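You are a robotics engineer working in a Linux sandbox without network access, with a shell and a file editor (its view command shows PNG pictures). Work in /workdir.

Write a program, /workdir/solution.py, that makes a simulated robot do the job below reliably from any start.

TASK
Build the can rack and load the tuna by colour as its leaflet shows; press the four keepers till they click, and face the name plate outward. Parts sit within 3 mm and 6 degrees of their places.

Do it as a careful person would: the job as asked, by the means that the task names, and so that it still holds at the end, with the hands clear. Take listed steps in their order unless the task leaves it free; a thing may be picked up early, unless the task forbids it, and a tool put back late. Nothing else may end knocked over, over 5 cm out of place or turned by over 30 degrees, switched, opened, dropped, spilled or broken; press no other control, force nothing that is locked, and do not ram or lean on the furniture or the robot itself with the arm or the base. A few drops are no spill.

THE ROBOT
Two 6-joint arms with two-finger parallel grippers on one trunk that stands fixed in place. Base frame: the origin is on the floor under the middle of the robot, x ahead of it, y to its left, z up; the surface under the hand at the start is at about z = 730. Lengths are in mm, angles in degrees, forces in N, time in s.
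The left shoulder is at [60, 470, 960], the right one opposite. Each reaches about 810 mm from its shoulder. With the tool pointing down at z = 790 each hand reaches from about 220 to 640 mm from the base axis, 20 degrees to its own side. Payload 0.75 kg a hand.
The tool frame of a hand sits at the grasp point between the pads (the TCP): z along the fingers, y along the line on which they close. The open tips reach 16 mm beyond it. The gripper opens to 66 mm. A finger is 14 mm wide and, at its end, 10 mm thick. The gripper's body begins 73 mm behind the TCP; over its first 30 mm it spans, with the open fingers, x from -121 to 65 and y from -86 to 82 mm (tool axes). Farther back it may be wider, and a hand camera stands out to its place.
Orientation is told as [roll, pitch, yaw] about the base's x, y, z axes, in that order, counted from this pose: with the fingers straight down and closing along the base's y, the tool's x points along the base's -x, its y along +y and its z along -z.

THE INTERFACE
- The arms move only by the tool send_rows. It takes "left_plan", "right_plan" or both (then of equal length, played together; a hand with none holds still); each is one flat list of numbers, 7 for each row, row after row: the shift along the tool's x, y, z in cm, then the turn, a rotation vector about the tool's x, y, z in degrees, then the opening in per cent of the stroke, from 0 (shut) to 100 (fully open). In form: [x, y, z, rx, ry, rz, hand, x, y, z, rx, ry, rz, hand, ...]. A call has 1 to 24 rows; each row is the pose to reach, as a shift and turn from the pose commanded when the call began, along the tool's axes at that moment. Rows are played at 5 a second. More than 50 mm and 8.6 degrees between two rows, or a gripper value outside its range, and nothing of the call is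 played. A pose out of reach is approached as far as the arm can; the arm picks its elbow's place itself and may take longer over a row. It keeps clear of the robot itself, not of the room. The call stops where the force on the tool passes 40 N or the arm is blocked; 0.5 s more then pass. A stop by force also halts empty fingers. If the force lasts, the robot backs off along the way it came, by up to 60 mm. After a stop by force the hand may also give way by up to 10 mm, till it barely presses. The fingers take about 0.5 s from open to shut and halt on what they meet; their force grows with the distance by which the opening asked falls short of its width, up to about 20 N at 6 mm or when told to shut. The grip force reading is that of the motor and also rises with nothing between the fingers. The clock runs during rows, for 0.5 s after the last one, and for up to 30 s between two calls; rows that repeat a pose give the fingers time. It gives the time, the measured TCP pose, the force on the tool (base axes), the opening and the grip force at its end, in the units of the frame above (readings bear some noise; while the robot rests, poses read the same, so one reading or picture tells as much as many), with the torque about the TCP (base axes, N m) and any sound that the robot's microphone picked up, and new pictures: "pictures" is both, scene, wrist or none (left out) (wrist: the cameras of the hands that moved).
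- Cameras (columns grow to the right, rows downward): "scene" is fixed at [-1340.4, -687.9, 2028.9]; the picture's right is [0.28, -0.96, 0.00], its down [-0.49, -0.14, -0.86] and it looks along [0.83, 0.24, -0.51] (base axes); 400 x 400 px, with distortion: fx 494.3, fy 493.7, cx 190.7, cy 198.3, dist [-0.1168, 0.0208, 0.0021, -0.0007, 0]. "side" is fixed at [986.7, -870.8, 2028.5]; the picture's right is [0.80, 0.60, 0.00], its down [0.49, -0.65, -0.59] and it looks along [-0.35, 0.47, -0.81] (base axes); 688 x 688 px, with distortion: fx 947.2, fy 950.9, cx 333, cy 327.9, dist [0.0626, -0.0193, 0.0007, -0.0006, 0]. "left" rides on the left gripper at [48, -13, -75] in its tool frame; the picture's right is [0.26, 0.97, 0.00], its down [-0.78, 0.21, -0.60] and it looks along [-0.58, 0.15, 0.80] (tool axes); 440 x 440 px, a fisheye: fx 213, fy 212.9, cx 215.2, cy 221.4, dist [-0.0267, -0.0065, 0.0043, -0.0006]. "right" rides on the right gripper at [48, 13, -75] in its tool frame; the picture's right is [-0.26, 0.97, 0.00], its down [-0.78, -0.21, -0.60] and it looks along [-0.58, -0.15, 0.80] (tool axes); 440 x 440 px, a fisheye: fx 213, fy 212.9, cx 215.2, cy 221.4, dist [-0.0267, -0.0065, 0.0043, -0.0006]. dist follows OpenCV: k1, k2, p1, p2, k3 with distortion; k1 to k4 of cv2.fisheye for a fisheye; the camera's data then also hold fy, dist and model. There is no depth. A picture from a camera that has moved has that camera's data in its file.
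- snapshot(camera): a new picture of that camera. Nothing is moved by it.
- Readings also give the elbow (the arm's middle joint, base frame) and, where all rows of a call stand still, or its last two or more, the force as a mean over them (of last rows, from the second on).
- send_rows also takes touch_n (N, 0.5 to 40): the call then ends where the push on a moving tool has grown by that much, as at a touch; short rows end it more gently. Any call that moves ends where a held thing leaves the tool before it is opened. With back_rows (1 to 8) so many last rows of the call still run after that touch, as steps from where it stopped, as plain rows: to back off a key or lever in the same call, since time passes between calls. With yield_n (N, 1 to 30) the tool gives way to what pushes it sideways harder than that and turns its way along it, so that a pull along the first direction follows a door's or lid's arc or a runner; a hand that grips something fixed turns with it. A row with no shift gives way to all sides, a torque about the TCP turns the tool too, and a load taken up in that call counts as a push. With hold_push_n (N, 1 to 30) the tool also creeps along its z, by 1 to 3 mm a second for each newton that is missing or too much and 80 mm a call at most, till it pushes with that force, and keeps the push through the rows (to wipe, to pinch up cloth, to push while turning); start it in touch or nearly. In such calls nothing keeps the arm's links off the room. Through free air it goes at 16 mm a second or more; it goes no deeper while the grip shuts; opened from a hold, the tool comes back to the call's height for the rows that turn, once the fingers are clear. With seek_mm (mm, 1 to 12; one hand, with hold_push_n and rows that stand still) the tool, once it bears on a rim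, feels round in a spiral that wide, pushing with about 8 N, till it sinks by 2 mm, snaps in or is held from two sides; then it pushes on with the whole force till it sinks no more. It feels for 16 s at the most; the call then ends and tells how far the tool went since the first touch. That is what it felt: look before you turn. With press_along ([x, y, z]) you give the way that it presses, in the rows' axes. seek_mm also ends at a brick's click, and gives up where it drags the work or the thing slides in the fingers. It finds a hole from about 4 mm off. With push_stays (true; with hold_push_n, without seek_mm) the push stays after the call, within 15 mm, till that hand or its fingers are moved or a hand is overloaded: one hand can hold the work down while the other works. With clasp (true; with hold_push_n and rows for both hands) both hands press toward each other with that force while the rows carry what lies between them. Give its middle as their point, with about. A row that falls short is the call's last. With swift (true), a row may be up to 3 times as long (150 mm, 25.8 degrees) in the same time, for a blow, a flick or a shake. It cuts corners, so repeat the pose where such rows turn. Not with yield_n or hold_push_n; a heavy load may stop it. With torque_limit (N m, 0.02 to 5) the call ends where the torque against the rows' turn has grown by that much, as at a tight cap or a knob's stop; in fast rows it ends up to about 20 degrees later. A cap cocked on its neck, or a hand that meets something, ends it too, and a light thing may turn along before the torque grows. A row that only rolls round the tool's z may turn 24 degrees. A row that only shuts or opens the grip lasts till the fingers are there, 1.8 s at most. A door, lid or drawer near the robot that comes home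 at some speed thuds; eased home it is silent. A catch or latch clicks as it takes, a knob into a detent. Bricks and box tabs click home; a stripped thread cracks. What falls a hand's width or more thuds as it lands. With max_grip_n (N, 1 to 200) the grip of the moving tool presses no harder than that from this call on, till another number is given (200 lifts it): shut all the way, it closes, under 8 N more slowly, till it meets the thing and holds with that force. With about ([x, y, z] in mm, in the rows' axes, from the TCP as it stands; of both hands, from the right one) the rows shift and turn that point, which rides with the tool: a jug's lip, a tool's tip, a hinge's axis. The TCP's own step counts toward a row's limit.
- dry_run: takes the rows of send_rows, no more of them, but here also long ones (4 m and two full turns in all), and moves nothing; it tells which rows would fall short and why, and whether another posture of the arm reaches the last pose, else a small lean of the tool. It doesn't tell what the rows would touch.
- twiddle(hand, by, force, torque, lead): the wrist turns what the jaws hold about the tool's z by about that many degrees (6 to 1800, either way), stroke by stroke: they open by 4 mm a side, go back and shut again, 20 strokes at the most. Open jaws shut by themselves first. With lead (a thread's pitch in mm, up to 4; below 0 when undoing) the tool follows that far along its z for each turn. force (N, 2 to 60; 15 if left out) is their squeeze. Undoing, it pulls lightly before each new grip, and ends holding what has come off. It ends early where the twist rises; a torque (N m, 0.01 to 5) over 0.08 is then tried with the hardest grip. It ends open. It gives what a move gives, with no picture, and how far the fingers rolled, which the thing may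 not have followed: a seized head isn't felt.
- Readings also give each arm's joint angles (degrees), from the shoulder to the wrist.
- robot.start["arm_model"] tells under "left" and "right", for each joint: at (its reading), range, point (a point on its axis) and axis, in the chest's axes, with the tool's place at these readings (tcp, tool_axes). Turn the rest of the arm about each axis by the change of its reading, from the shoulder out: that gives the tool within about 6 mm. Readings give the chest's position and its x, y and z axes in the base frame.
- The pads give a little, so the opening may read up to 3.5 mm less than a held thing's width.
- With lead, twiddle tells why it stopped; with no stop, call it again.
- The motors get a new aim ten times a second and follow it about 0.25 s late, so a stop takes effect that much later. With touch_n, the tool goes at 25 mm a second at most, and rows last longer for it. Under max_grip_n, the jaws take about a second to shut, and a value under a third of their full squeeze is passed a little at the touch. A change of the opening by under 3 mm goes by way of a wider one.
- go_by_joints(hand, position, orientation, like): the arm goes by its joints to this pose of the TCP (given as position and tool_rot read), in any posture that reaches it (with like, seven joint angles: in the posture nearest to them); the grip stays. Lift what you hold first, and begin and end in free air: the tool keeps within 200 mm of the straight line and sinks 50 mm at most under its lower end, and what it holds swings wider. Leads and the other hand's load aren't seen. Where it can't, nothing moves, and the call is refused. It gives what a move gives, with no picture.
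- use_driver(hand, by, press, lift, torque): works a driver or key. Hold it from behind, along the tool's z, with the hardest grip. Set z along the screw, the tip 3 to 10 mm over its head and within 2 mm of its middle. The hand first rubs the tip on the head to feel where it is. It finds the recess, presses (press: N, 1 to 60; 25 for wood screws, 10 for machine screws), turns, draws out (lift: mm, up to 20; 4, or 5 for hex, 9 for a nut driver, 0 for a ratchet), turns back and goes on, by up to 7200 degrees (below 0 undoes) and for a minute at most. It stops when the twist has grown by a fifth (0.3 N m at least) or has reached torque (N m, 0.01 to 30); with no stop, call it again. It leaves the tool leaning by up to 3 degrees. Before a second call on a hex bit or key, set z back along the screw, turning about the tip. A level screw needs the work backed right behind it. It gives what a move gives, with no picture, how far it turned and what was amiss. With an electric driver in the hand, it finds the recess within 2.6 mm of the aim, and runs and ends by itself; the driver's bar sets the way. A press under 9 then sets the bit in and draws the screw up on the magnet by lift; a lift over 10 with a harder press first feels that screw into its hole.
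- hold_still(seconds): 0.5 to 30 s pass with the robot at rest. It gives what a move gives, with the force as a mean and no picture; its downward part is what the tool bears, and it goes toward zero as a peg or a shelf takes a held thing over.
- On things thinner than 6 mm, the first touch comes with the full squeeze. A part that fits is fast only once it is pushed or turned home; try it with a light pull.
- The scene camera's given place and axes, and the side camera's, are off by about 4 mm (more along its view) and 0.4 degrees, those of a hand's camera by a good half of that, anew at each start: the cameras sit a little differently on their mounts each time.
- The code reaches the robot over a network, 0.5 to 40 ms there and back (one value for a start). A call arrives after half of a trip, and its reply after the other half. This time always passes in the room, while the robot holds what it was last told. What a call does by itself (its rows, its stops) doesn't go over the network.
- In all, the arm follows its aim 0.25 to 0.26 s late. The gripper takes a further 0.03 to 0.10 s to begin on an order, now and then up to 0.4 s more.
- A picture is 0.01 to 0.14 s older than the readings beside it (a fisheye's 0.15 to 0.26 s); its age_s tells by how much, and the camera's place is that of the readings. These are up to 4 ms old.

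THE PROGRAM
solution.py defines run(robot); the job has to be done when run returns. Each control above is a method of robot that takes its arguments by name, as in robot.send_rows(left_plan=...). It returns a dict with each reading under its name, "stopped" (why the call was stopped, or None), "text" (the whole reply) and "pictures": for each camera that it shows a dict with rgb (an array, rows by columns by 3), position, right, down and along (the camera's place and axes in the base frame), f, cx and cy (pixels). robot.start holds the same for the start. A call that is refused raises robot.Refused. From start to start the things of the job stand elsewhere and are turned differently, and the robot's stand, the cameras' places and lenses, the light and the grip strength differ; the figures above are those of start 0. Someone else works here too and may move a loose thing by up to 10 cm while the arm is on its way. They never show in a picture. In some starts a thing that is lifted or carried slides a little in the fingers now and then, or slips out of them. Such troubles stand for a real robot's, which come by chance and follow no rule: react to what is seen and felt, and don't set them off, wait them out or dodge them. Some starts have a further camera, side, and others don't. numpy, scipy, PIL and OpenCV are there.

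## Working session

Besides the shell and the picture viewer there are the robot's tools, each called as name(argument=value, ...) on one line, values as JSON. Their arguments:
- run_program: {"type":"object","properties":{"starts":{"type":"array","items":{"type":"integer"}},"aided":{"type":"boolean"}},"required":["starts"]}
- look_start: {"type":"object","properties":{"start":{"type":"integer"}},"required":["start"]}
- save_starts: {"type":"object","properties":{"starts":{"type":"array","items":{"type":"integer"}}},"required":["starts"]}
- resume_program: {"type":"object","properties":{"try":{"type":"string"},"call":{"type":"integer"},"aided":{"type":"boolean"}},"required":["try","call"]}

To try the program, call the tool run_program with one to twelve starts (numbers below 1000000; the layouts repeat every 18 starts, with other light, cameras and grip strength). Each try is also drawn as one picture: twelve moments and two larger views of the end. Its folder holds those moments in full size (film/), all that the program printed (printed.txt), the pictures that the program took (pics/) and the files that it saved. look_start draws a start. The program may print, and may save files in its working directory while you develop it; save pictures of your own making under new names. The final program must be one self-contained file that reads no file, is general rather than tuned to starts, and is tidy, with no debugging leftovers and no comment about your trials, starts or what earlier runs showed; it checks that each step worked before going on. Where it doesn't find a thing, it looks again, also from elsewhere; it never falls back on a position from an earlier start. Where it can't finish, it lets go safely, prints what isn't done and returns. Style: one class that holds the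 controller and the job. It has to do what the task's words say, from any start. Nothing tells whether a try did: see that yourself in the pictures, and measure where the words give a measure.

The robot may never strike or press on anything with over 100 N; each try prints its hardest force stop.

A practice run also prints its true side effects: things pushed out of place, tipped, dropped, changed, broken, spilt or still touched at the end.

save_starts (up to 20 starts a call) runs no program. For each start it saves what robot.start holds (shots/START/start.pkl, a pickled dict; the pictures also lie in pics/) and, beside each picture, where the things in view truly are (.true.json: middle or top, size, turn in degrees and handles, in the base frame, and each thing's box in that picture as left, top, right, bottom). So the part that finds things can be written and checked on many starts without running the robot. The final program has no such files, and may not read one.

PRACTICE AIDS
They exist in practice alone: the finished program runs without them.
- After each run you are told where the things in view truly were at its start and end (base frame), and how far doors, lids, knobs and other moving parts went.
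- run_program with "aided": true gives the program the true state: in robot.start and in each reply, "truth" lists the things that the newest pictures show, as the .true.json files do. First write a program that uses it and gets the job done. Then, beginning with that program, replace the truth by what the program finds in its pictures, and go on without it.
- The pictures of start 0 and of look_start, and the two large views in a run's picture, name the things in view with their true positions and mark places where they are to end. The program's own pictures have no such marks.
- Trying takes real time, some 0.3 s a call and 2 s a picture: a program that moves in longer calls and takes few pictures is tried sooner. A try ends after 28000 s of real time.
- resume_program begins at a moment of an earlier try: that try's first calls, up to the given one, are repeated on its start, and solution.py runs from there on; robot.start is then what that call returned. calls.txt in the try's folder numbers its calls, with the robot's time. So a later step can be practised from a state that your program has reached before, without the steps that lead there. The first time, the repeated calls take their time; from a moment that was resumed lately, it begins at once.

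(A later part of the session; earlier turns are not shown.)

```bash
cd /workdir; cat src/a_geom.py src/b_shapes.py src/c_view.py
```

```text
import contextlib
import functools
import itertools
import math
from types import SimpleNamespace as Record

import cv2
import numpy as np
from scipy.spatial import ConvexHull
from scipy.spatial.distance import cdist
from scipy.spatial.transform import Rotation

X, Y, Z = np.eye(3)
DOWN = np.diag([-1.0, 1.0, -1.0])
TABLE = 730.0


# ---------------------------------------------------------------- poses (4 x 4; mm and degrees)

def unit(v):
    v = np.asarray(v, float)
    return v / (np.linalg.norm(v, axis=-1, keepdims=True) + 1e-12)


def turn(vector):
    """The rotation matrix of a rotation vector in degrees."""
    return cv2.Rodrigues(np.radians(np.asarray(vector, float)))[0]


def turn_vector(matrix):
    return Rotation.from_matrix(matrix[:3, :3]).as_rotvec(degrees=True)


def pose(place=(0, 0, 0), axes=None, yaw=0.0):
    m = np.eye(4)
    m[:3, :3] = turn(Z * yaw) if axes is None else axes
    m[:3, 3] = place
    return m


def turns(vectors):
    """An array of poses, each of which only turns by its rotation vector."""
    m = np.tile(np.eye(4), (*vectors.shape[:-1], 1, 1))
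    m[..., :3, :3] = Rotation.from_rotvec(vectors.reshape(-1, 3), degrees=True).as_matrix().reshape(*vectors.shape, 3)
    return m


def inv(m):
    return pose(-m[:3, :3].T @ m[:3, 3], m[:3, :3].T)


def apply(m, points):
    return np.asarray(points, float) @ m[:3, :3].T + m[:3, 3]


def shifted(m, by):
    return pose(m[:3, 3] + by, m[:3, :3])


def nudged(m, step):
    """m shifted by step[:3] and turned about its own origin by step[3:], both in the outer axes."""
    return pose(m[:3, 3] + step[:3], turn(step[3:]) @ m[:3, :3])


def gap(a, b):
    """The step that takes b to a."""
    return np.r_[a[:3, 3] - b[:3, 3], turn_vector(a[:3, :3] @ b[:3, :3].T)]


def between(a, b, shift, angle):
    """Poses from after a up to b, at most so far apart."""
    step = gap(b, a)
    count = int(max(np.linalg.norm(step[:3]) / shift, np.linalg.norm(step[3:]) / angle)) + 1
    return [nudged(a, step * k / count) for k in range(1, count)] + [b]


def yaw_of(m):
    return np.degrees(np.arctan2(m[1, 0] - m[0, 1], m[0, 0] + m[1, 1]))


def wrap(angle):
    return (angle + 180.0) % 360.0 - 180.0


def spread(frame, shift, angle, about):
    """Columns of one-sigma steps of a body at `about` that shifts and turns along the axes of `frame`."""
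    axes = frame[:3, :3]
    turns = axes * np.broadcast_to(angle, 3)
    lever = np.cross(np.radians(turns.T), about - frame[:3, 3]).T
    return np.block([[axes * np.broadcast_to(shift, 3), lever], [np.zeros((3, 3)), turns]])


# ---------------------------------------------------------------- shapes

def new_shape(look):
    """Convex solids, which hide and collide, and the edges that a camera can find on them.

    `look` names the picture channel in which the thing is brighter than its surroundings.
    An edge is a row of point, span, the normals of its two faces and the way to its bright side, if known.
    """
    return Record(look=look, planes=np.zeros((0, 10, 4)), corners=np.zeros((0, 3)),
                  edges=np.zeros((0, 5, 3)), tubes=[], middle=None, radius=0.0)


def add_solid(shape, corners):
    planes = np.unique(ConvexHull(corners).equations.round(4), axis=0)
    shape.planes = np.concatenate([shape.planes, [np.resize(planes, (10, 4))]])
    shape.corners = np.concatenate([shape.corners, corners])
    shape.middle = (shape.corners.min(axis=0) + shape.corners.max(axis=0)) / 2
    shape.radius = np.linalg.norm(shape.corners - shape.middle, axis=1).max()
    return shape


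def add_block(shape, low, high):
    return add_solid(shape, list(itertools.product(*zip(low, high))))


def add_drum(shape, y0, y1, radius):
    ring = [(np.cos(a), np.sin(a)) for a in np.radians(np.arange(0, 360, 45))]
    add_solid(shape, [(1.04 * radius * x, y, 1.04 * radius * z) for x, z in ring for y in (y0, y1)])


def add_line(shape, a, b, face, other, bright=(0, 0, 0), pitch=2.0):
    a, b = np.array(a, float), np.array(b, float)
    n = max(1, round(np.linalg.norm(b - a) / pitch))
    rows = [[a + (b - a) * (i + 0.5) / n, (b - a) / n, face, other, bright] for i in range(n)]
    shape.edges = np.concatenate([shape.edges, rows])


def add_box(shape, low, high):
    add_block(shape, low, high)
    ends = np.array([low, high], float)
    for k, u, v in itertools.product(range(3), (0, 1), (0, 1)):
        i, j = (k + 1) % 3, (k + 2) % 3
        a = ends[0].copy()
        a[i], a[j] = ends[u, i], ends[v, j]
        b = a.copy()
        b[k] = high[k]
        add_line(shape, a, b, np.eye(3)[i] * (2 * u - 1), np.eye(3)[j] * (2 * v - 1))


def add_outline(shape, x0, x1, y0, y1, sign, pitch=3.0):
    """The rim of a bright level face at z = 0 (sign 1), or of a dark recess in it (sign -1)."""
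    for a, b, out in (((x0, y0), (x0, y1), -X), ((x1, y0), (x1, y1), X),
                      ((x0, y0), (x1, y0), -Y), ((x0, y1), (x1, y1), Y)):
        add_line(shape, (*a, 0), (*b, 0), Z, sign * out, -sign * out, pitch)


def add_circle(shape, centre, axis, radius, count, kind):
    u = unit(np.cross(axis, X))
    for angle in np.arange(count) * 2 * np.pi / count:
        out = u * np.cos(angle) + np.cross(axis, u) * np.sin(angle)
        faces = {'rim': (axis, out, 0 * X), 'hole': (axis, axis, out), 'band': (out, out, -axis)}[kind]
        row = [centre + radius * out, np.cross(axis, out) * 2 * np.pi * radius / count, *faces]
        shape.edges = np.concatenate([shape.edges, [row]])


def add_tube(shape, y0, y1, radius, count):
    """A cylinder's flank along y, which shows as two outlines."""
    shape.tubes += [(y0 + (y1 - y0) * (i + 0.5) / count, (y1 - y0) / count, radius) for i in range(count)]


def edges_from(shape, eye):
    """The shape's edges, with the outlines of its tubes for an eye at this place."""
    rows, away = [shape.edges], np.hypot(eye[0], eye[2])
    to_eye = eye * (1, 0, 1) / away
    across = np.array([to_eye[2], 0, -to_eye[0]])
    for y, span, radius in shape.tubes:
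        c = min(radius / away, 1)
        for side in (-1, 1):
            out = c * to_eye + side * np.sqrt(1 - c * c) * across
            rows.append([[y * Y + radius * out, span * Y, to_eye, -to_eye, -out]])
    return np.concatenate(rows)


def hidden(points, things):
    """Which points lie behind one of the things, each a (shape, pose), as seen from the origin."""
    out, length = np.zeros(len(points), bool), np.linalg.norm(points, axis=1)
    for shape, at in things:
        middle = apply(at, shape.middle)
        along = np.clip(points @ middle / length, 0, length)
        near = middle @ middle - 2 * along * (points @ middle) / length + along ** 2 < shape.radius ** 2
        if near.any():
            normals = shape.planes[..., :3] @ at[:3, :3].T
            height = (shape.planes[..., 3] - normals @ at[:3, 3] + 0.25)[..., None]
            slope = normals @ points[near].T
            t = -height / np.where(np.abs(slope) < 1e-9, 1e-9, slope)
            enter, leave = np.where(slope < 0, t, 0).max(axis=1), np.where(slope < 0, 1, t).min(axis=1)
            out[near] |= ((enter < leave) & (enter < 1 - 0.5 / length[near])).any(axis=0)
    return out


def room(balls, things, enough=30.0):
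    """The least gap between the balls (rows of x, y, z, radius) and the things, up to `enough`."""
    for shape, at in things:
        local = (balls[:, :3] - at[:3, 3]) @ at[:3, :3]
        near = ((local - shape.middle) ** 2).sum(axis=1) < (shape.radius + enough + balls[:, 3]) ** 2
        if near.any():
            heights = shape.planes[..., :3] @ local[near].T + shape.planes[..., 3:]
            enough = min(enough, (heights.max(axis=1) - balls[near, 3]).min())
    return enough


def moved(at, balls):
    return np.column_stack([apply(at, balls[:, :3]), balls[:, 3]])


def apart(balls, others):
    """The least gap between two sets of balls."""
    return (cdist(balls[:, :3], others[:, :3]) - balls[:, 3:] - others[:, 3]).min()


# ---------------------------------------------------------------- finding shapes in a picture

BINS = 12
HUES = {'red': (355, 0.38), 'yellow': (54, 0.38), 'green': (122, 0.2), 'blue': (218, 0.22)}  # with the least saturation
MAT_RGB = np.float32([115, 120, 88])  # pictures are balanced to this


def new_view(picture):
    """One picture of a hand's fisheye camera. Poses that go with it are in the camera's frame."""
    rgb = picture['rgb'].astype(np.float32)
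    focal, centre = np.array([picture['f'], picture['fy']]), np.array([picture['cx'], picture['cy']])
    rows, cols = np.indices(rgb.shape[:2])
    free = np.hypot(cols - centre[0], rows - centre[1]) < focal[0]
    free[[0, 1, 2, -3, -2, -1]] = free[:, [0, 1, 2, -3, -2, -1]] = False
    return Record(rgb=rgb, focal=focal, centre=centre, dist=picture['dist'], free=free, kept={})


def lens(view, angle):
    square, (k1, k2, k3, k4) = angle * angle, view.dist
    return 1 + square * (k1 + square * (k2 + square * (k3 + square * k4)))


def project(view, points):
    r = np.hypot(points[..., 0], points[..., 1]) + 1e-9
    angle = np.minimum(np.arctan2(r, points[..., 2]), 1.6)
    return view.centre + view.focal * points[..., :2] * (angle * lens(view, angle) / r)[..., None]


def rays(view, pixels):
    xy = (np.asarray(pixels, float) - view.centre) / view.focal
    angle = r = np.linalg.norm(xy, axis=-1, keepdims=True) + 1e-9
    for _ in range(6):
        angle = r / lens(view, angle)
    return np.concatenate([np.sin(angle) * xy / r, np.cos(angle)], axis=-1)


def sample(image, pixels):
    p = pixels.astype(np.float32)
    return cv2.remap(image, p[..., 0], p[..., 1], cv2.INTER_LINEAR, borderMode=cv2.BORDER_REPLICATE)


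def cells(view, pixels):
    """The rows and columns nearest to the pixels."""
    return tuple(np.clip((pixels[..., 1 - k] + 0.5).astype(int), 0, view.free.shape[k] - 1) for k in (0, 1))


def channel(view, look):
    """Per pixel: the channel's gradient (x, y), the gradient that counts as a clear edge, and its value."""
    if look not in view.kept:
        rgb = cv2.GaussianBlur(view.rgb, (0, 0), 0.6)
        top, low = rgb.max(axis=2), rgb.min(axis=2)
        value = {'red': rgb[..., 0], 'white': rgb[..., 2], 'black': -top, 'dark': -top - 260 * (top - low) / (top + 40),
                 'colour': top - low, 'green': rgb @ np.float32([-1, 1.5, -0.5])}[look]
        gx, gy = (cv2.Scharr(value, cv2.CV_32F, *d) / 32 for d in ((1, 0), (0, 1)))
        clear = 1.0 + 0.03 * cv2.GaussianBlur(top if look in ('colour', 'green') else np.abs(value), (0, 0), 2)
        view.kept[look] = np.dstack([gx, gy, clear, value])
    return view.kept[look]


def painted(view, look, pixels):
    """Which of the pixels have a colour that a thing of this look may have."""
    rgb = view.rgb[cells(view, pixels)] / MAT_RGB[1]
    level, chroma = rgb.max(axis=-1), np.ptp(rgb, axis=-1)
    pale, grey = chroma < 0.25 * level + 0.017, chroma < 0.15 * level + 0.035
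    return {'white': pale & (level > 0.93), 'dark': grey & (level < 1.08), 'black': level < 0.83}.get(look, ~pale)


def label_colour(view, kind, at, others):
    """The colour of the kind's label where it faces the camera, if that is one it may show to that side."""
    points, normals = apply(at, kind.label[:, 0]), kind.label[:, 1] @ at[:3, :3].T
    rows, cols = cells(view, project(view, points))
    shown = ((normals * unit(points)).sum(axis=1) < -0.2) & view.free[rows, cols] & ~hidden(points, others)
    if shown.sum() < 12:
        return None
    hue, tint, level = cv2.cvtColor(view.rgb[None, rows[shown], cols[shown]], cv2.COLOR_RGB2HSV)[0].T
    votes = {name: np.mean((np.abs(wrap(hue - middle)) < 20) & (tint > least)) for name, (middle, least) in HUES.items()}
    votes['white'] = np.mean((tint < 0.2) & (level > 0.9 * MAT_RGB[1])) - 0.5
    name = max(kind.colours, key=votes.get)
    return name if votes[name] > 0.3 and kind.colours[name] @ inv(at)[:3, 3] >= 0 else None


def edge_maps(view, look, blur):
    """For each gradient direction, how near (0 to 1) a clear edge of that direction is."""
    if (look, blur) not in view.kept:
        gx, gy, clear, _ = cv2.split(channel(view, look))
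        size = np.hypot(gx, gy) + 1e-6
        strength = size ** 2 / (size ** 2 + (1.5 * clear) ** 2) * view.free
        disc = cv2.getStructuringElement(cv2.MORPH_ELLIPSE, (2 * (blur // 2) + 1,) * 2)
        maps = []
        for angle in np.arange(BINS) * 2 * np.pi / BINS:
            along = (gx * math.cos(angle) + gy * math.sin(angle)) / size
            match = np.clip((along - 0.85) / 0.11, 0, 1) * strength
            maps.append(cv2.GaussianBlur(cv2.dilate(match, disc), (0, 0), 0.6 * blur))
        view.kept[look, blur] = np.array(maps)
    return view.kept[look, blur]


def visible(view, shape, at, others):
    """Point, span and bright side (zero if unknown) of the shape's edges that are in view."""
    eye = inv(at)[:3, 3]
    point, span, face, other, bright = edges_from(shape, eye).transpose(1, 0, 2)
    to_eye = unit(eye - point)
    a, b = (face * to_eye).sum(axis=1), (other * to_eye).sum(axis=1)
    outline = (a * b < 0) & ~bright.any(axis=1)
    bright = np.where(outline[:, None], -(face + other), bright)
    keep = np.where((face == other).all(axis=1), a > 0.25, np.maximum(a, b) > 0.03)
    keep &= bright.any(axis=1) | (np.minimum(a, b) > 0.15)
    points = apply(at, point)
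    keep &= view.free[cells(view, project(view, points))]
    keep[keep] = ~hidden(points[keep], [(shape, at), *others])
    outline &= keep
    beyond, look = apply(at, point[outline] - bright[outline]), shape.look.replace('black', 'dark')
    alike = [thing for thing in others if thing[0].look.replace('black', 'dark') == look]
    plain = ~hidden(2 * beyond, [(shape, at), *alike])
    if look == 'white':
        plain &= hidden(900 * unit(beyond), [thing for thing in others if thing[0].look in ('green', 'red', 'dark')])
    bright[outline] *= plain[:, None]
    return np.stack([point, span, bright], 1)[keep]


def linearise(view, rows, at):
    """Pixels, normals (to the bright side), weights and pixel shifts per step of the pose."""
    point, span, bright = (rows @ at[:3, :3].T).transpose(1, 0, 2)
    pixel = project(view, point + at[:3, 3])
    slope = np.stack([project(view, point + at[:3, 3] + 0.01 * d) - pixel for d in (X, Y, Z)], 2) * 100
    along = np.einsum('nij,nj->ni', slope, span)
    normal = unit(along[:, ::-1] * (1, -1))
    normal[np.einsum('ni,nij,nj->n', normal, slope, bright) < 0] *= -1
    weight = np.minimum(np.linalg.norm(along, axis=1) / 4, 1.5)
    return pixel, normal, weight, np.concatenate([slope, np.radians(np.cross(point[:, None], slope))], 2)


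def offsets(view, look, pixel, normal, signed, reach):
    """How far along each normal the best edge lies, and how clear it is (0 to 1)."""
    steps = np.arange(-reach - 0.5, reach + 0.6, 0.5)
    line = pixel[:, None] + steps[:, None] * normal[:, None]
    side = normal[:, None, ::-1] * (1, -1)
    field = sum(sample(channel(view, look), line + k * side) for k in (-1, 0, 1)) / 3
    rise = (field[..., :2] * normal[:, None]).sum(axis=2)
    rise = np.where(signed[:, None], rise, np.abs(rise))
    straight = rise > 0.8 * np.linalg.norm(field[..., :2], axis=2)
    power = np.maximum(rise, 0) / field[..., 2] * straight * view.free[cells(view, line)]
    peak = (rise[:, 1:-1] >= rise[:, :-2]) & (rise[:, 1:-1] > rise[:, 2:])
    merit = peak * np.sqrt(power[:, 1:-1]) * np.exp(-(steps[1:-1] / reach) ** 2)
    k, n = merit.argmax(axis=1) + 1, np.arange(len(pixel))
    before, top, after = rise[n, k - 1], rise[n, k], rise[n, k + 1]
    fine = np.clip(0.5 * (before - after) / np.minimum(before - 2 * top + after, -1e-6), -0.5, 0.5)
    return steps[k] + 0.5 * fine, np.clip(power[n, k] - 0.3, 0, 1) * (merit.max(axis=1) > 0)


def likely_poses(view, look, rows, at, root):
    """The best poses within the one-sigma steps `root` around `at`, by coarse-to-fine sampling of edge maps."""
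    random = np.random.default_rng(0)
    pixel, normal, weight, jac = linearise(view, rows, at)
    pick = random.choice(len(rows), 128, p=weight / weight.sum())
    pixel, normal, jac, signed = pixel[pick], normal[pick], jac[pick] @ root, rows[pick, 2].any(axis=1)
    power, basis = np.linalg.eigh(np.einsum('nij,nik->jk', jac, jac) / len(pick))
    size, jac = np.sqrt(np.maximum(power, 1e-9)), jac @ basis
    if size[-1] < 0.8:
        return [at]
    bins = np.round(np.arctan2(normal[:, 1], normal[:, 0]) * BINS / (2 * np.pi)).astype(int) % BINS
    best, width = np.zeros((1, 6)), np.full(6, 1.3)
    for blur in [b for b in (8, 4) if size[-1] > 1.2 * b] + [2, 2]:
        count = 3000 if len(best) == 1 else 1200
        tried = best[np.arange(count) % len(best)] + random.normal(size=(count, 6)) * width
        tried[:len(best)] = best
        r, c = cells(view, pixel + (tried @ jac.reshape(-1, 6).T).reshape(count, -1, 2))
        maps = edge_maps(view, look, blur)
        hit = maps[bins, r, c]
        hit[:, ~signed] = 0.5 * np.maximum(hit[:, ~signed], maps[bins[~signed] - BINS // 2, r[:, ~signed], c[:, ~signed]])
        ranked = tried[np.argsort(0.006 * (tried ** 2).sum(axis=1) - hit.mean(axis=1))[:400]]
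        best = ranked[distinct(ranked * size, blur, 8)]
        width = np.minimum(0.6, 0.5 * blur / size)
    return [at] + [nudged(at, root @ basis @ step) for step in best[:3]]


def distinct(ranked, apart, count):
    """The indices of the first rows that lie so far apart from each other."""
    left, chosen = np.ones(len(ranked), bool), []
    while left.any() and len(chosen) < count:
        chosen.append(left.argmax())
        left &= np.linalg.norm(ranked - ranked[chosen[-1]], axis=1) > apart
    return chosen


def refine(view, shape, at, prior, stiff, others):
    """The nearest fit: its pose, the `share` of the `seen` edge length (pixels) that matches, its covariance."""
    for number, reach in enumerate((4.0, 3.0, 2.0, 2.0)):
        if number % 2 == 0:
            rows = visible(view, shape, at, others)
            if len(rows) < 8:
                return Record(at=at, share=0.0, seen=0.0, merit=0.0)
        signed = rows[:, 2].any(axis=1)
        pixel, normal, weight, jac = linearise(view, rows, at)
        miss, clear = offsets(view, shape.look, pixel, normal, signed, reach)
        jac = np.einsum('ni,nij->nj', normal, jac)
        weight = weight * np.where(signed, 1, 0.3)
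        step, pull = np.zeros(6), stiff @ gap(prior, at)
        for scale in (reach, 0.5 * reach, 0.3 * reach, 0.3 * reach):
            w = weight * clear / (1 + ((miss - jac @ step) / scale) ** 2) ** 2
            info = jac.T @ (w[:, None] * jac) + stiff
            step = np.linalg.solve(info, jac.T @ (w * miss) + pull)
        at = nudged(at, step)
    matched, off = weight * clear * np.exp(-(miss - jac @ step) ** 4), gap(prior, at)
    share, longest = matched.sum() / weight.sum(), np.ptp(shape.corners, axis=0).argmax()
    along = (rows[:, 0, longest] - shape.middle[longest]) / np.ptp(shape.corners[:, longest])
    fifths = np.clip(5 * along + 2.5, 0, 4).astype(int)
    found, shown = (np.bincount(fifths, amounts, 5) for amounts in (matched, weight))
    inside = painted(view, shape.look, pixel + (3 if shape.look == 'dark' else 1.5) * normal)
    return Record(at=at, share=share, seen=4 * weight.sum(), cov=np.linalg.inv(info), merit=share - 0.003 * off @ stiff @ off,
                  weakest=((found + 0.2) / (shown + 0.2)).min(), whole=found.min() > 0.6,
                  paint=(weight * signed) @ inside / (weight @ signed + 1e-6))


def fit_shape(view, shape, at, cov, others=()):
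    """Fit the shape, which is expected at `at` with this covariance, behind the `others`."""
    rows = visible(view, shape, at, others)
    starts = likely_poses(view, shape.look, rows, at, np.linalg.cholesky(cov)) if len(rows) >= 8 else [at]
    return max((refine(view, shape, start, at, np.linalg.inv(cov), others) for start in starts),
               key=lambda fit: fit.merit)


def in_view(view, shape, at, others):
    """The share of the shape's corners that nothing hides."""
    corners = apply(at, shape.corners)
    return np.mean(view.free[cells(view, project(view, corners))] & ~hidden(corners, others))


def masked(view, things):
    """The view without the pixels that show one of the things."""
    rows, cols = (np.arange(2, size, 4) for size in view.free.shape)
    covered = hidden(800 * rays(view, np.dstack(np.meshgrid(cols, rows)).reshape(-1, 2)), things)
    covered = cv2.resize(covered.reshape(len(rows), -1).astype(np.uint8), view.free.shape[::-1])
    return Record(**{**vars(view), 'free': view.free & (covered == 0), 'kept': {}})


def sweep(view, shape, rest, camera, floor, count, tumbled):
    """Rough poses, best first, in which the shape may rest like this anywhere in the view; if tumbled, aslant on other things.

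    Edge pixels are paired with level edges of the shape at random, and the best pairings are improved.
    A guess is a row of x and y (where it shows against the ground), yaw, two tilts and a lift.
    `floor` gives the height of the ground at places, and nan where no part is looked for.
    """
    random, (eye, top) = np.random.default_rng(0), np.split(camera[:3, 3], [2])
    _, _, clear, value = cv2.split(channel(view, shape.look))
    value = cv2.GaussianBlur(value, (0, 0), 1.2)
    slope = np.dstack([cv2.Scharr(value, cv2.CV_32F, *d) / 32 for d in ((1, 0), (0, 1))])
    strong = view.free & (np.linalg.norm(slope, axis=2) > clear)
    pixels, normals = np.argwhere(strong)[:, ::-1], unit(slope[strong])
    sights = rays(view, np.stack([pixels, pixels + normals[:, ::-1] * (1, -1)], 1)) @ camera[:3, :3].T
    sights = sights[painted(view, shape.look, pixels + 1.5 * normals) & (sights[:, 0, 2] < -0.7)]
    sights = sights[..., :2] / -sights[..., 2:]
    sights = sights[np.isfinite(floor(eye + sights[:, 0] * (top - TABLE - 30)))] @ (1, 1j)
    if len(sights) == 0:
        return []

    def laid(guesses):
        ats, ground = turns(guesses[:, 2:3] * Z) @ turns(guesses[:, 3:] * (1, 1, 0)), floor(guesses)
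        ats[:, 2, 3] = ground + np.abs(guesses[:, 5])
        ats[:, :2, 3] = eye + (guesses[:, :2] - eye) * ((top - ats[:, 2, 3]) / (top - ground))[:, None]
        return ats

    edges, inward = resting_edges(shape, rest, random)
    number = 40000 if tumbled else 5000
    chosen, sights = random.choice(np.flatnonzero(inward), number), sights[random.integers(len(sights), size=number)]
    tilt = tumbled * random.normal(size=(number, 3)) * (13, 13, 0)
    lift = tumbled * random.exponential(20, number) - np.minimum(0, turns(tilt)[:, 2, :3] @ apply(rest, shape.corners).T).min(axis=1)
    point = np.einsum('nij,nj->ni', turns(tilt)[:, :3, :3], edges[chosen, 0])
    heading, depth = np.exp(1j * np.angle((sights[:, 1] - sights[:, 0]) * -1j / inward[chosen])), top - TABLE - 8
    place = (sights[:, 0] * (depth - lift - point[:, 2]) - (point @ (1, 1j, 0)) * heading) * depth / (depth - lift)
    tried = np.column_stack([eye + np.c_[place.real, place.imag], np.angle(heading, deg=True), tilt[:, :2], lift])
    image, swing = np.dstack([value, 5 * clear, view.free.astype(np.float32)]), 150 / shape.radius
    steps = np.array([2, 2, swing, *(tumbled * np.array([3, 3, 5]))])
    for width, keep in [(2.0, 150), (1.2, 100)] * tumbled + [(2.0, 60), (1.2, 40), (0.6, 25), (0.0, count)]:
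        score = np.concatenate([contrast(view, image, edges[:96], camera, laid(tried[k:k + 5000])) for k in range(0, len(tried), 5000)])
        order = np.argsort(-score)[:1500]
        order = order[distinct(tried[order] * (1, 1, 0.3 / swing, 0.3, 0.3, 0.3), 8 if width else 14, keep)]
        best = tried[order]
        tried = np.vstack([best, np.repeat(best, 30, axis=0) + random.normal(size=(30 * len(best), 6)) * width * steps])
    return list(laid(best)[score[order] > 0.3] @ rest)


def resting_edges(shape, rest, random):
    """The edges, shuffled, that show from above; and for the level ones, the way to their bright side as x + iy."""
    edges = shape.edges[random.permutation(len(shape.edges))] @ rest[:3, :3].T
    edges = edges[edges[:, 2:4, 2].max(axis=1) > -0.3]
    edges[:, 0] += rest[:3, 3]
    for top in (2, 3) if shape.look == 'white' else ():
        lit = (edges[:, top, 2] > 0.9) & (edges[:, 5 - top, 2] < 0.5)
        edges[lit, 2:] = np.stack([edges[lit, top], edges[lit, 5 - top], -edges[lit, 5 - top]], 1)
    _, span, face, other, bright = edges.transpose(1, 0, 2)
    inward = np.where(bright.any(axis=1)[:, None], bright - bright[:, 2:] * face, -face - other) @ (1, 1j, 0)
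    return edges, inward * (np.abs(unit(span)[:, 2]) < 0.3) * (np.abs(inward) > 0.3)


def contrast(view, image, edges, camera, ats):
    """For each of the poses: how much brighter the picture is inside the edges than outside."""
    point, _, face, other, bright = edges.transpose(1, 0, 2)
    eye = np.einsum('nji,nj->ni', ats[:, :3, :3], camera[:3, 3] - np.nan_to_num(ats[:, :3, 3]))
    a, b = (eye @ normal.T - (point * normal).sum(axis=1) for normal in (face, other))
    marked = bright.any(axis=1)
    facing = np.where(marked, a > 0, a * b < 0)
    inward = unit(np.where(marked[:, None], bright, -(face + other)))
    to_camera = (ats[:, :3, :3].transpose(0, 2, 1) @ camera[:3, :3]).astype(np.float32)
    inner, outer = (sample(image, project(view, (point + k * inward - eye[:, None]).astype(np.float32) @ to_camera))
                    for k in (1.6, -3.5))
    counted = facing * inner[..., 2] * outer[..., 2]
    score = (counted * np.tanh((inner[..., 0] - outer[..., 0]) / inner[..., 1])).sum(axis=1)
    return np.isfinite(ats[:, 2, 3]) * score / (np.maximum(counted.sum(axis=1), 0.6 * facing.sum(axis=1)) + 2)
```

```bash
cd /workdir; cat src/d_arm.py src/e_hand.py src/f_parts.py
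```

```text
# ---------------------------------------------------------------- the arms

STIFFNESS = np.array([1.2, 3.9, 3.7, 0.9, 1.5, 0.2])  # N m per degree
PITCHES = np.array([False, True, True, False, True, False])


def tool_pose(reply, name):
    axes = Rotation.from_euler('xyz', reply[name + '_tool_rot'], degrees=True).as_matrix() @ DOWN
    return pose(reply[name + '_position'], axes)


def new_arm(start, name):
    model = start['arm_model'][name]
    shoulder, elbow, wrist, tcp = np.array([*(model['point'][k] for k in (1, 3, 5)), model['tcp']])
    lengths = np.linalg.norm([elbow - shoulder, wrist - elbow, tcp - wrist], axis=1)
    return Record(name=name, shoulder=shoulder + start['chest position'], lengths=lengths)


def chain(arm, q):
    """The tool's pose, the joints' origins and their axes.

    The angles are heading, upper arm from the vertical, elbow bend, forearm roll, wrist pitch and tool roll.
    """
    axes, frames = np.eye(3), []
    for pitches, c, s in zip(PITCHES, np.cos(np.radians(q)).tolist(), np.sin(np.radians(q)).tolist()):
        axes = axes @ (((c, 0, s), (0, 1, 0), (-s, 0, c)) if pitches else ((c, -s, 0), (s, c, 0), (0, 0, 1)))
        frames.append(axes)
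    frames = np.array(frames)
    elbow, wrist, tcp = arm.shoulder + np.cumsum(frames[(1, 2, 5), :, 2] * arm.lengths[:, None], axis=0)
    origins = np.array([arm.shoulder, arm.shoulder, elbow, wrist, wrist, wrist])
    return pose(tcp, axes), origins, np.where(PITCHES[:, None], frames[..., 1], frames[..., 2])


def jacobian(arm, q):
    """The step of the tool per degree of each joint."""
    tool, origins, directions = chain(arm, q)
    return np.vstack([np.radians(np.cross(directions, tool[:3, 3] - origins)).T, directions.T])


def angles(arm, tool):
    """The joint angles for a tool pose, or for an array of them; a pose out of reach gives a straight elbow."""
    upper, fore, hand = arm.lengths
    x, y, z = np.moveaxis(tool[..., :3, 3] - hand * tool[..., :3, 2] - arm.shoulder, -1, 0)
    bend = np.arccos(np.clip((x * x + y * y + z * z - upper ** 2 - fore ** 2) / (2 * upper * fore), -1, 1))
    lean = np.arctan2(np.hypot(x, y), z) - np.arctan2(fore * np.sin(bend), upper + fore * np.cos(bend))
    heading = np.arctan2(y, x)
    u, v, w = np.moveaxis(tool[..., :3, :3], (-2, -1), (0, 1))
    u, v = u * np.cos(heading) + v * np.sin(heading), v * np.cos(heading) - u * np.sin(heading)
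    u, w = u * np.cos(lean + bend) - w * np.sin(lean + bend), w * np.cos(lean + bend) + u * np.sin(lean + bend)
    wrist = np.arctan2(v[2], u[2]), np.arccos(np.clip(w[2], -1, 1)), np.arctan2(w[1], -w[0])
    return np.degrees(np.stack([heading, lean, bend, *wrist], axis=-1))


def margins(q):
    return np.minimum(q - (-130, -90, 5, -175, 2, -175), (130, 81, 164, 175, 125, 175) - q)


def usable(q):
    return margins(q).min() > 0


def strain(q, lenience=0.0):
    """0 for an easy posture, more near the joints' limits or a straight wrist, inf where too little is to spare."""
    spare = margins(q) - (8, 3, 8, 8, 8, 8)
    return np.where(spare.min(axis=-1) > -lenience, np.maximum(0, 1 - spare / (20, 5, 20, 20, 20, 20)).sum(axis=-1), np.inf)


def lag(arm, q):
    """How far its own weight drags each joint off its aim, and how far friction holds it back either way."""
    tool, origins, directions = chain(arm, q)
    elbow, wrist, tip = (np.cross(place - origins, directions)[:, 2] / 1000 for place in (origins[2], origins[4], tool[:3, 3]))
    sag = elbow * (0, 0.73, 0, 0, 0, 0) + wrist * (0, 0.2, 2.05, 0, 0, 0) + tip * (0, 1.71, 0, 2.35, 1.47, 0)
    return sag, np.array([0.28, 0.07 + 0.59 * abs(sag[1]), 0.43, 0.13, 0.12, 0.32])


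def give(arm, q, force, at):
    """How far each joint yields to a force (N) on this point."""
    _, origins, directions = chain(arm, q)
    return (np.cross(at - origins, force) * directions).sum(axis=1) / 1000 / STIFFNESS


def paced(arm, corners, speed):
    """Postures along straight lines between the corners, for rows of up to `speed` mm that ease in and out."""
    path = []
    for a, b in zip(corners, corners[1:]):
        steps = np.array([jacobian(arm, q) @ (b - a) for q in np.linspace(a, b, 5)])
        size = np.linalg.norm(steps.reshape(-1, 2, 3), axis=2) * (1, 5.2)
        weights = np.ones(int(size.max() / speed) + 2)
        weights[[0, -1]] = 0.5
        path += [a + (b - a) * share for share in np.cumsum(weights) / weights.sum()]
    return path


# ---------------------------------------------------------------- the hands (tool frame)

OPEN = 66.0
PAD, TIP = np.array([3.5, 0.0, 7.0]), 15.7  # the middle of the grip; how far the fingers reach
FINGER = (  # convex pieces, as x, depth behind the pad's face, z
    [(x, t, 14.5) for x in (-1.1, 8.5) for t in (0, 2.3)]
    + [(-17, 4, -30), (-17, 21, -30), (18, 4, -30), (18, 21, -30), (-27, 6, -57), (-27, 25, -57), (24, 6, -57), (24, 26, -57)],
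    [(x, t, z) for t in (5.5, 27) for x, z in ((19, -38), (29, -51), (31, -57), (29, -63), (24, -76), (-22, -76), (-27, -57))])


def finger(points, width, side):
    return (np.asarray(points, float) + (-0.3, width / 2, 1.2)) * (1, side, 1)


def stated_mount(reply, name):
    picture = reply['pictures'][name]
    axes = Rotation.from_matrix(np.array([picture[k] for k in ('right', 'down', 'along')]).T).as_matrix()
    return inv(tool_pose(reply, name)) @ pose(picture['position'], axes)


def finger_outline(width, far):
    """The dark edges that the fingers show to their own camera, from which finger `far` is the farther."""
    shape = new_shape('black')
    for side in (-1, 1):
        lines = [((-1.9, 0.2, 12.6), (-23.7, 6.2, -48), (1, 1, 0)), ((0.8, 0, 14.5), (6.6, 0, 14.5), (0, 1, -1)),
                 ((9, 3.2, 12.3), (15.8, 17, -21.1), (-1, -1, 0))]
        if side == far:
            lines += [((13, 7.1, -57.4), (19, 7.1, -57.4), (0, 0, -1)), ((8.3, 4.7, -33), (10.4, 5.8, -44), (1, 0, 0))]
        for a, b, bright in lines:
            add_line(shape, finger(a, width, side), finger(b, width, side), X - Z, X - Z, np.multiply(bright, (1, side, 1)))
    return add_block(shape, (0, 0, -200), (1, 1, -199))


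def hide_fingers(view, mount, width):
    """Take the hand's own fingers and rail out of the view's free pixels."""
    mask = np.zeros(view.free.shape, np.uint8)
    for piece, side in itertools.product(FINGER, (-1, 1)):
        corners = apply(inv(mount), finger(piece, width, side))
        shares = np.linspace(0, 1, 7)[:, None, None, None]
        pixels = project(view, corners[:, None] * shares + corners * (1 - shares)).reshape(-1, 2)
        cv2.fillConvexPoly(mask, cv2.convexHull(pixels.round().astype(np.int32)), 1)
    mask[int(view.centre[1] + 0.65 * view.focal[1]):] = 1
    view.free &= cv2.dilate(mask, np.ones((7, 7), np.uint8)) == 0


@functools.cache
def hand_shape(width):
    shape = new_shape('dark')
    for side in (-1, 1):
        add_solid(shape, finger(FINGER[0][:4] + FINGER[0][8:], width, side))
    for low, high in (((-27, -80, -105), (31, 80, -60)), ((-120, -26, -148), (24, 26, -97)), ((-38, -38, -235), (38, 38, -100))):
        add_block(shape, low, high)
    return shape


@functools.cache
def hand_balls(width):
    """Balls that fill the fingers at this opening, followed by those of the gripper's body."""
    balls = []
    for side, z in itertools.product((-1, 1), (13.3, 10, 6, 1, -5, -12, -20, -29, -39, -50, -62)):
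        inner, outer = 0.098 * (14.5 - z), min(2.3 + 0.414 * (14.5 - z), 27)
        back, front = -1.1 - 0.36 * min(14.5 - z, 72), 8.5 + 0.21 * (14.5 - z) + 6 * (z < -45)
        r = (outer - inner) / 2
        for x in np.linspace(back + 0.8 * r, front - 0.8 * r, 3):
            balls.append([*finger((x, inner + r, z), width, side), r])
    balls += [[x, y, -88, 21] for x in (-10, 14) for y in np.linspace(-66, 66, 7)]
    balls += [[54, y, -85, 16] for y in (-13, 13)] + [[-50, 0, -125, 20]]
    balls += [[x, y, z, 23] for x, z in ((-78, -120), (-94, -113), (-103, -130), (-82, -132)) for y in (-10, 10)]
    return np.array(balls + [[-5, 0, z, 40] for z in (-135, -170, -205)])


# ---------------------------------------------------------------- the parts of the kit

MAT = 12.0
GROOVE, SLOT = 12.0, 12.0  # depths
PANEL = (56, 6, 32)
LOW, HIGH = 42.0, 87.0  # a side's steps


def new_kind(name, shape, rests, **facts):
    """A sort of part. `rests` are its ways to lie, as a turn and the height of its origin; the first is on its stand."""
    kind = Record(
        name=name, shape=shape, rests=[pose(Z * height, turn(by)) for by, height in rests], count=1, stand=None,
        symmetries=[np.eye(4)], rolls=False, weight=0.15, centre=np.zeros(3), grasps=[],
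        least=60,  # pixels of edge that a picture has to show
        match=0.45, sure=0.55,  # the merit of a fit where the part is expected, and anywhere
        paint=0.6, doubt=(2.0, 1.5),  # the share in its colour; how unsure its height and tilt are at first
        label=None, colours={}, twins=[np.eye(4)],  # colours with the way that they face; poses with the same outline
        lift=25.0, entry=8.0, push=2.0,  # how far it has to rise off its stand and to sink into its place, and how hard
        long=None, ends=0 * X, skew=0)  # the corner of its foot that goes in first; its ends; how far aslant it may go in
    vars(kind).update(facts)
    kind.symmetries = np.array(kind.symmetries)
    rim = np.unique(np.vstack([shape.corners, shape.edges[::5, 0]]).round(), axis=0)
    kind.balls = np.column_stack([rim, np.zeros(len(rim))])[distinct(rim, 9, 90)]
    return kind


def add_grasps(kind, points, closing, approach, leans, width, short=0.0, dip=0.0):
    """Grips on the points, or so far short of them, leaning about the closing axis, as far as the hand fits.

    The hand is sent `dip` deeper than that, so that the tips touch the ground beside a thin part.
    """
    for point, lean, flip in itertools.product(points, leans, (1, -1)):
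        along = turn(closing * lean) @ approach
        axes = np.array([np.cross(flip * closing, along), flip * closing, along]).T
        tool = pose(point - axes @ (PAD + short * Z), axes)
        if room(moved(tool, hand_balls(width + 3)), [(kind.shape, np.eye(4))]) > 0:
            kind.grasps.append(Record(number=len(kind.grasps), tool=tool, width=width, dip=dip))


def rolls():
    return [pose(axes=turn(Y * roll), yaw=0) @ pose(yaw=yaw) for roll in range(0, 360, 15) for yaw in (0, 180)]


def plinth_kind():
    """Origin in the middle of its top; x points away from the name slot."""
    shape = add_block(new_shape('red'), (-94, -128, -20), (94, 128, 0))
    add_outline(shape, -94, 94, -128, 128, 1)
    add_outline(shape, -87.3, -82.2, -60.5, 60.5, -1)
    for y in (-112, 112):
        add_outline(shape, -74.35, 82.35, y - 7.5, y + 7.5, -1)
    return new_kind('plinth', shape, [(0 * Z, 20)], doubt=(0.5, 0.15), least=200)


def mat_kind():
    shape, rim = add_block(new_shape('green'), (-168, -408, -MAT), (168, 408, 0)), new_shape('')
    add_outline(shape, -168, 168, -408, 408, 1, 8)
    for side in (-1, 1):
        add_block(rim, (168 * side - 4, -412, -MAT), (168 * side + 4, 412, 0))
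        add_block(rim, (-172, 408 * side - 4, -MAT), (172, 408 * side + 4, 0))
    return new_kind('mat', shape, [], rim=rim, spots=np.mgrid[-150:151:15, -390:391:15, :1].reshape(3, -1).T)


def furniture():
    """The table, and the robot's own platform with the bases of its arms."""
    shape = add_block(new_shape(''), (150, -900, TABLE - 60), (1200, 900, TABLE))
    for y in (-470, 470):
        add_block(shape, (-40, y - 85, 840), (145, y + 85, 1010))
    return add_block(shape, (-240, -612, 768), (187, 612, 852))


def surroundings():
    """The pale table round the mat, and the leaflet that leans back behind it, in the mat's frame."""
    shape = new_shape('white')
    for x0, y0, x1, y1 in ((-400, -700, 500, -408), (-400, -408, -168, 408), (168, -408, 500, 408)):
        add_block(shape, (x0, y0, -MAT - 1), (x1, y1, -MAT))
    return add_solid(shape, [(x, y, z) for x, z in ((200, -MAT), (355, 260), (400, 260), (400, -MAT)) for y in (-185, 250)])


def side_kind():
    """Origin in the middle of its foot; x points to the high step."""
    shape, profile = new_shape('white'), [(-78, 0)]
    for hole, top in ((-39, LOW), (39, HIGH)):
        add_block(shape, (hole - 39, -6, 0), (hole + 39, 6, top - 12))
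        for a, b in ((-39, -29.5), (-18.5, 18.5), (29.5, 39)):
            add_block(shape, (hole + a, -6, top - 12), (hole + b, 6, top))
        add_circle(shape, np.array([hole, 0, top]), Z, 2.8, 12, 'hole')
        notch = ((-6.65, 0), (-5.5, 3), (-5.5, 12), (5.5, 12), (5.5, 3), (6.65, 0))
        profile += [(hole - 39, top), *((hole + n + x, top - z) for n in (-24, 24) for x, z in notch), (hole + 39, top)]
    points = np.array([(x, 0, z) for x, z in profile + [(78, 0)]], float)
    normals = unit(np.cross(np.roll(points, -1, 0) - points, Y))
    for a, b, before, normal in zip(points, np.roll(points, -1, 0), np.roll(normals, 1, 0), normals):
        for face in (-Y, Y):
            add_line(shape, a + 6 * face, b + 6 * face, normal, face)
        if np.cross(before, normal)[1] > 0.7:
            add_line(shape, a - 6 * Y, a + 6 * Y, before, normal)
    kind = new_kind('side', shape, [(0 * Z, 4), (X * 90, 6), (X * -90, 6)], count=2, weight=0.8, long=78 * X, ends=78 * X, push=4.0, entry=GROOVE,
                    centre=np.array([13.6, 0, 36]), stand=add_block(new_shape(''), (-52, -20, -4), (52, 20, 13)))
    add_grasps(kind, [(x, 0, z) for x, z in ((-63, 20), (-39, 30), (-12, 27), (14, 42), (14, 60), (39, 70), (62, 58))],
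               Y, -Z, range(-75, 76, 15), 12)
    for face in (Y, -Y):
        add_grasps(kind, [(-39, 0, LOW / 2)], Z, face, range(-45, 46, 15), LOW, 5.0)
    return kind


def rod_kind():
    shape = new_shape('black')
    add_drum(shape, -120, 120, 5)
    for y in range(-100, 101, 50):
        add_drum(shape, y - 3.5, y + 3.5, 8.7)
        add_tube(shape, y - 3.5, y + 3.5, 8.7, 4)
        for end in (-Y, Y):
            add_circle(shape, y * Y + 3.5 * end, end, 8.7, 24, 'rim')
    kind = new_kind('rod', shape, [(0 * Z, 17), (0 * Z, 8.7)], count=4, weight=0.6, ends=112 * Y, push=0.5, entry=12.0, lift=28.0, rolls=True, symmetries=rolls(),
                    stand=add_block(new_shape(''), (-25, -110, -17), (25, 110, -12)))
    add_grasps(kind, [25 * Y, 75 * Y], X, -Z, range(-60, 61, 20), 10)
    return kind


def keeper_kind():
    """Origin under the middle of its bar, where it bears on the side."""
    shape = new_shape('dark')
    add_box(shape, (-34, -6, 0), (34, 6, 11))
    add_box(shape, (-11, 6.2, -12), (11, 9.2, 11))
    add_box(shape, (-11, -9.2, -12), (11, -6.2, 11))
    kind = new_kind('keeper', shape, [(0 * Z, 12), (X * 90, 9.2), (X * 180, 11)], count=4, lift=28.0, doubt=(4.0, 6.0), paint=0.65, sure=0.55, entry=12.0, skew=8, push=3.0,
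                    symmetries=[np.eye(4), pose(yaw=180)])
    add_grasps(kind, [3 * Z], Y, -Z, range(0, 76, 15), 18.4)
    add_grasps(kind, [-6 * Z], Y, Z, range(0, 61, 15), 18.4)
    add_grasps(kind, [(25, 0, 5.5)], Y, -Z, range(-15, 106, 15), 12, 2.5)
    add_grasps(kind, [(25, 0, 5.5)], Z, -X, range(-90, 91, 15), 11, 3.0)
    tips = [pose(11 * Z, turn(by) @ DOWN) @ pose(yaw=yaw) @ pose((-PAD[0], 0, -TIP)) for yaw in (0, 90)
            for by in itertools.product((-30, -15, 0, 15, 30), (0, 15, 30), [0])]
    kind.presses = [Record(number=-1, tool=tool, width=0) for tool in tips]
    return kind


def plate_kind():
    """Origin in the middle of its foot; the name faces along -x."""
    shape = new_shape('white')
    add_box(shape, (-1.5, -60, 0), (1.5, 60, 36))
    panel = np.array([(-1.5, -PANEL[0], PANEL[1]), (-1.5, -PANEL[0], PANEL[2]), (-1.5, PANEL[0], PANEL[2]), (-1.5, PANEL[0], PANEL[1])])
    for a, b in zip(panel, np.roll(panel, -1, axis=0)):
        add_line(shape, a, b, -X, -X, unit(np.cross(X, b - a)))
    label = np.array([[(1.5 * face, y, z), face * X] for face in (-1, 1)
                      for y in (-53, -50, -47, -44, 44, 47, 50, 53) for z in range(10, 30, 3)])
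    kind = new_kind('plate', shape, [(0 * Z, 4), (Y * 90, 1.5), (Y * -90, 1.5)], centre=18 * Z, label=label, colours={'blue': -X, 'white': X}, twins=[np.eye(4), pose(yaw=180)], paint=0.3, long=60 * Y, ends=60 * Y, entry=SLOT,
                    stand=add_block(new_shape(''), (-14, -35, -4), (14, 35, 10)))
    add_grasps(kind, [(0, y, 26) for y in (-48, -25, 0, 25, 48)], X, -Z, range(-75, 76, 15), 3)
    for face in (X, -X):
        add_grasps(kind, [(0, y, 18) for y in (-30, 30)], Z, face, range(-30, 31, 15), 36, 9.0, 2.5)
    return kind


def can_kind():
    shape = new_shape('colour')
    add_drum(shape, -16.5, 16.5, 32.5)
    add_tube(shape, -11.5, 11.5, 31.8, 8)
    for end in (-Y, Y):
        add_circle(shape, 11.5 * end, end, 31.8, 64, 'band')
    label = np.array([[31.8 * out + y * Y, out] for out in (turn(Y * a) @ X for a in range(0, 360, 6)) for y in (-9, -3, 3, 9)])
    kind = new_kind('can', shape, [(0 * Z, 36.7), (0 * Z, 32.5), (X * 90, 16.5)], count=8, colours=dict.fromkeys(HUES, 0 * X), sure=0.75, skew=8, label=label, weight=1.0, lift=45.0, entry=22.0, push=0.5, rolls=True,
                    symmetries=rolls(), stand=add_block(new_shape(''), (-36, -31, -37), (36, 31, -22)))
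    add_grasps(kind, [11 * Z, 17 * Z, 23 * Z], Y, -Z, [0], 33)
    add_grasps(kind, [(0, 10, 18)], X, -Y, range(-30, 31, 15), 59.5)
    return kind


def leaflet():
    """The places to fill, step by step, in the plinth's frame."""
    places = [('side', None, (4, y, -GROOVE)) for y in (-112, 112)]
    steps = ((43, HIGH - GROOVE), (-35, LOW - GROOVE))
    places += [('rod', None, (x + notch, 0, z - 7)) for x, z in steps for notch in (24, -24)]
    places += [('keeper', None, (x, y, z)) for x, z in steps for y in (112, -112)]
    places += [('plate', None, (-84.3, 0, -SLOT))]
    for (x, z), colours in zip(steps, (('blue', 'yellow'), ('red', 'green'))):
        places += [('can', colours[y < 0], (x, y, z - 7 + 28.8)) for y in (25, 75, -25, -75)]
    places = [Record(number=number, name=name, colour=colour, local=pose(at), base=None, part=None, unlatched=False) for number, (name, colour, at) in enumerate(places)]
    for place in places:
        if place.name == 'keeper':
            place.base = places[int(place.local[1, 3] > 0)]
    return places


def twist(kind, grip, tools):
    """What it costs that the weight of a part, gripped so, turns it between the fingers at these tool poses."""
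    torque = np.cross(apply(inv(grip), kind.centre) - PAD, tools[..., 2, :3])
    return kind.weight * np.abs(torque[..., 1]) / 25 + np.linalg.norm(torque, axis=-1) / 50


def unrolled(kind, at, like):
    """The pose `at`, for a round part rolled about its axis to be most like the other."""
    return at @ pose(axes=turn(Y * turn_vector(inv(at) @ like)[1])) if kind.rolls else at


def squared(held, grip):
    """A part's pose in the tool's frame once the shutting fingers have centred it and laid its faces to theirs."""
    closing, point = held[:3, :3] @ grip[:3, 1], apply(held @ grip, PAD)
    flat = pose(point * (1, 0, 1), turn(np.degrees(np.cross(closing, Y))))
    return flat @ pose(-point) @ held


def seating(kind, attempt):
    """Steps from over a place into it, in its frame. A long foot goes in by one corner and slides home."""
    aside = 0.8 * (attempt > 1) * turn(Z * 137 * attempt) @ X
    if kind.long is None:
        return [pose(aside + (kind.entry + 4) * Z), pose(aside)]
    corner = kind.long * (-1) ** attempt
    along = unit(corner)
    tilt = turn(np.cross(Z, along) * np.degrees(4 / np.linalg.norm(corner)))
    stages = ((-3, 4, tilt), (-3, -4, tilt), (2, -4.5, tilt), (1.5, -5.5, None), (0, -kind.entry, None))
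    return [pose(corner + aside + slide * along + (kind.entry + height) * Z, axes) @ pose(-corner) for slide, height, axes in stages]


def misfit(kind, at):
    """The shift and the turn by which a part at this pose, in its place's frame, is off."""
    nearest = max(at @ kind.symmetries, key=np.trace)
    return at[:3, 3], turn_vector(unrolled(kind, nearest, np.eye(4)))
```

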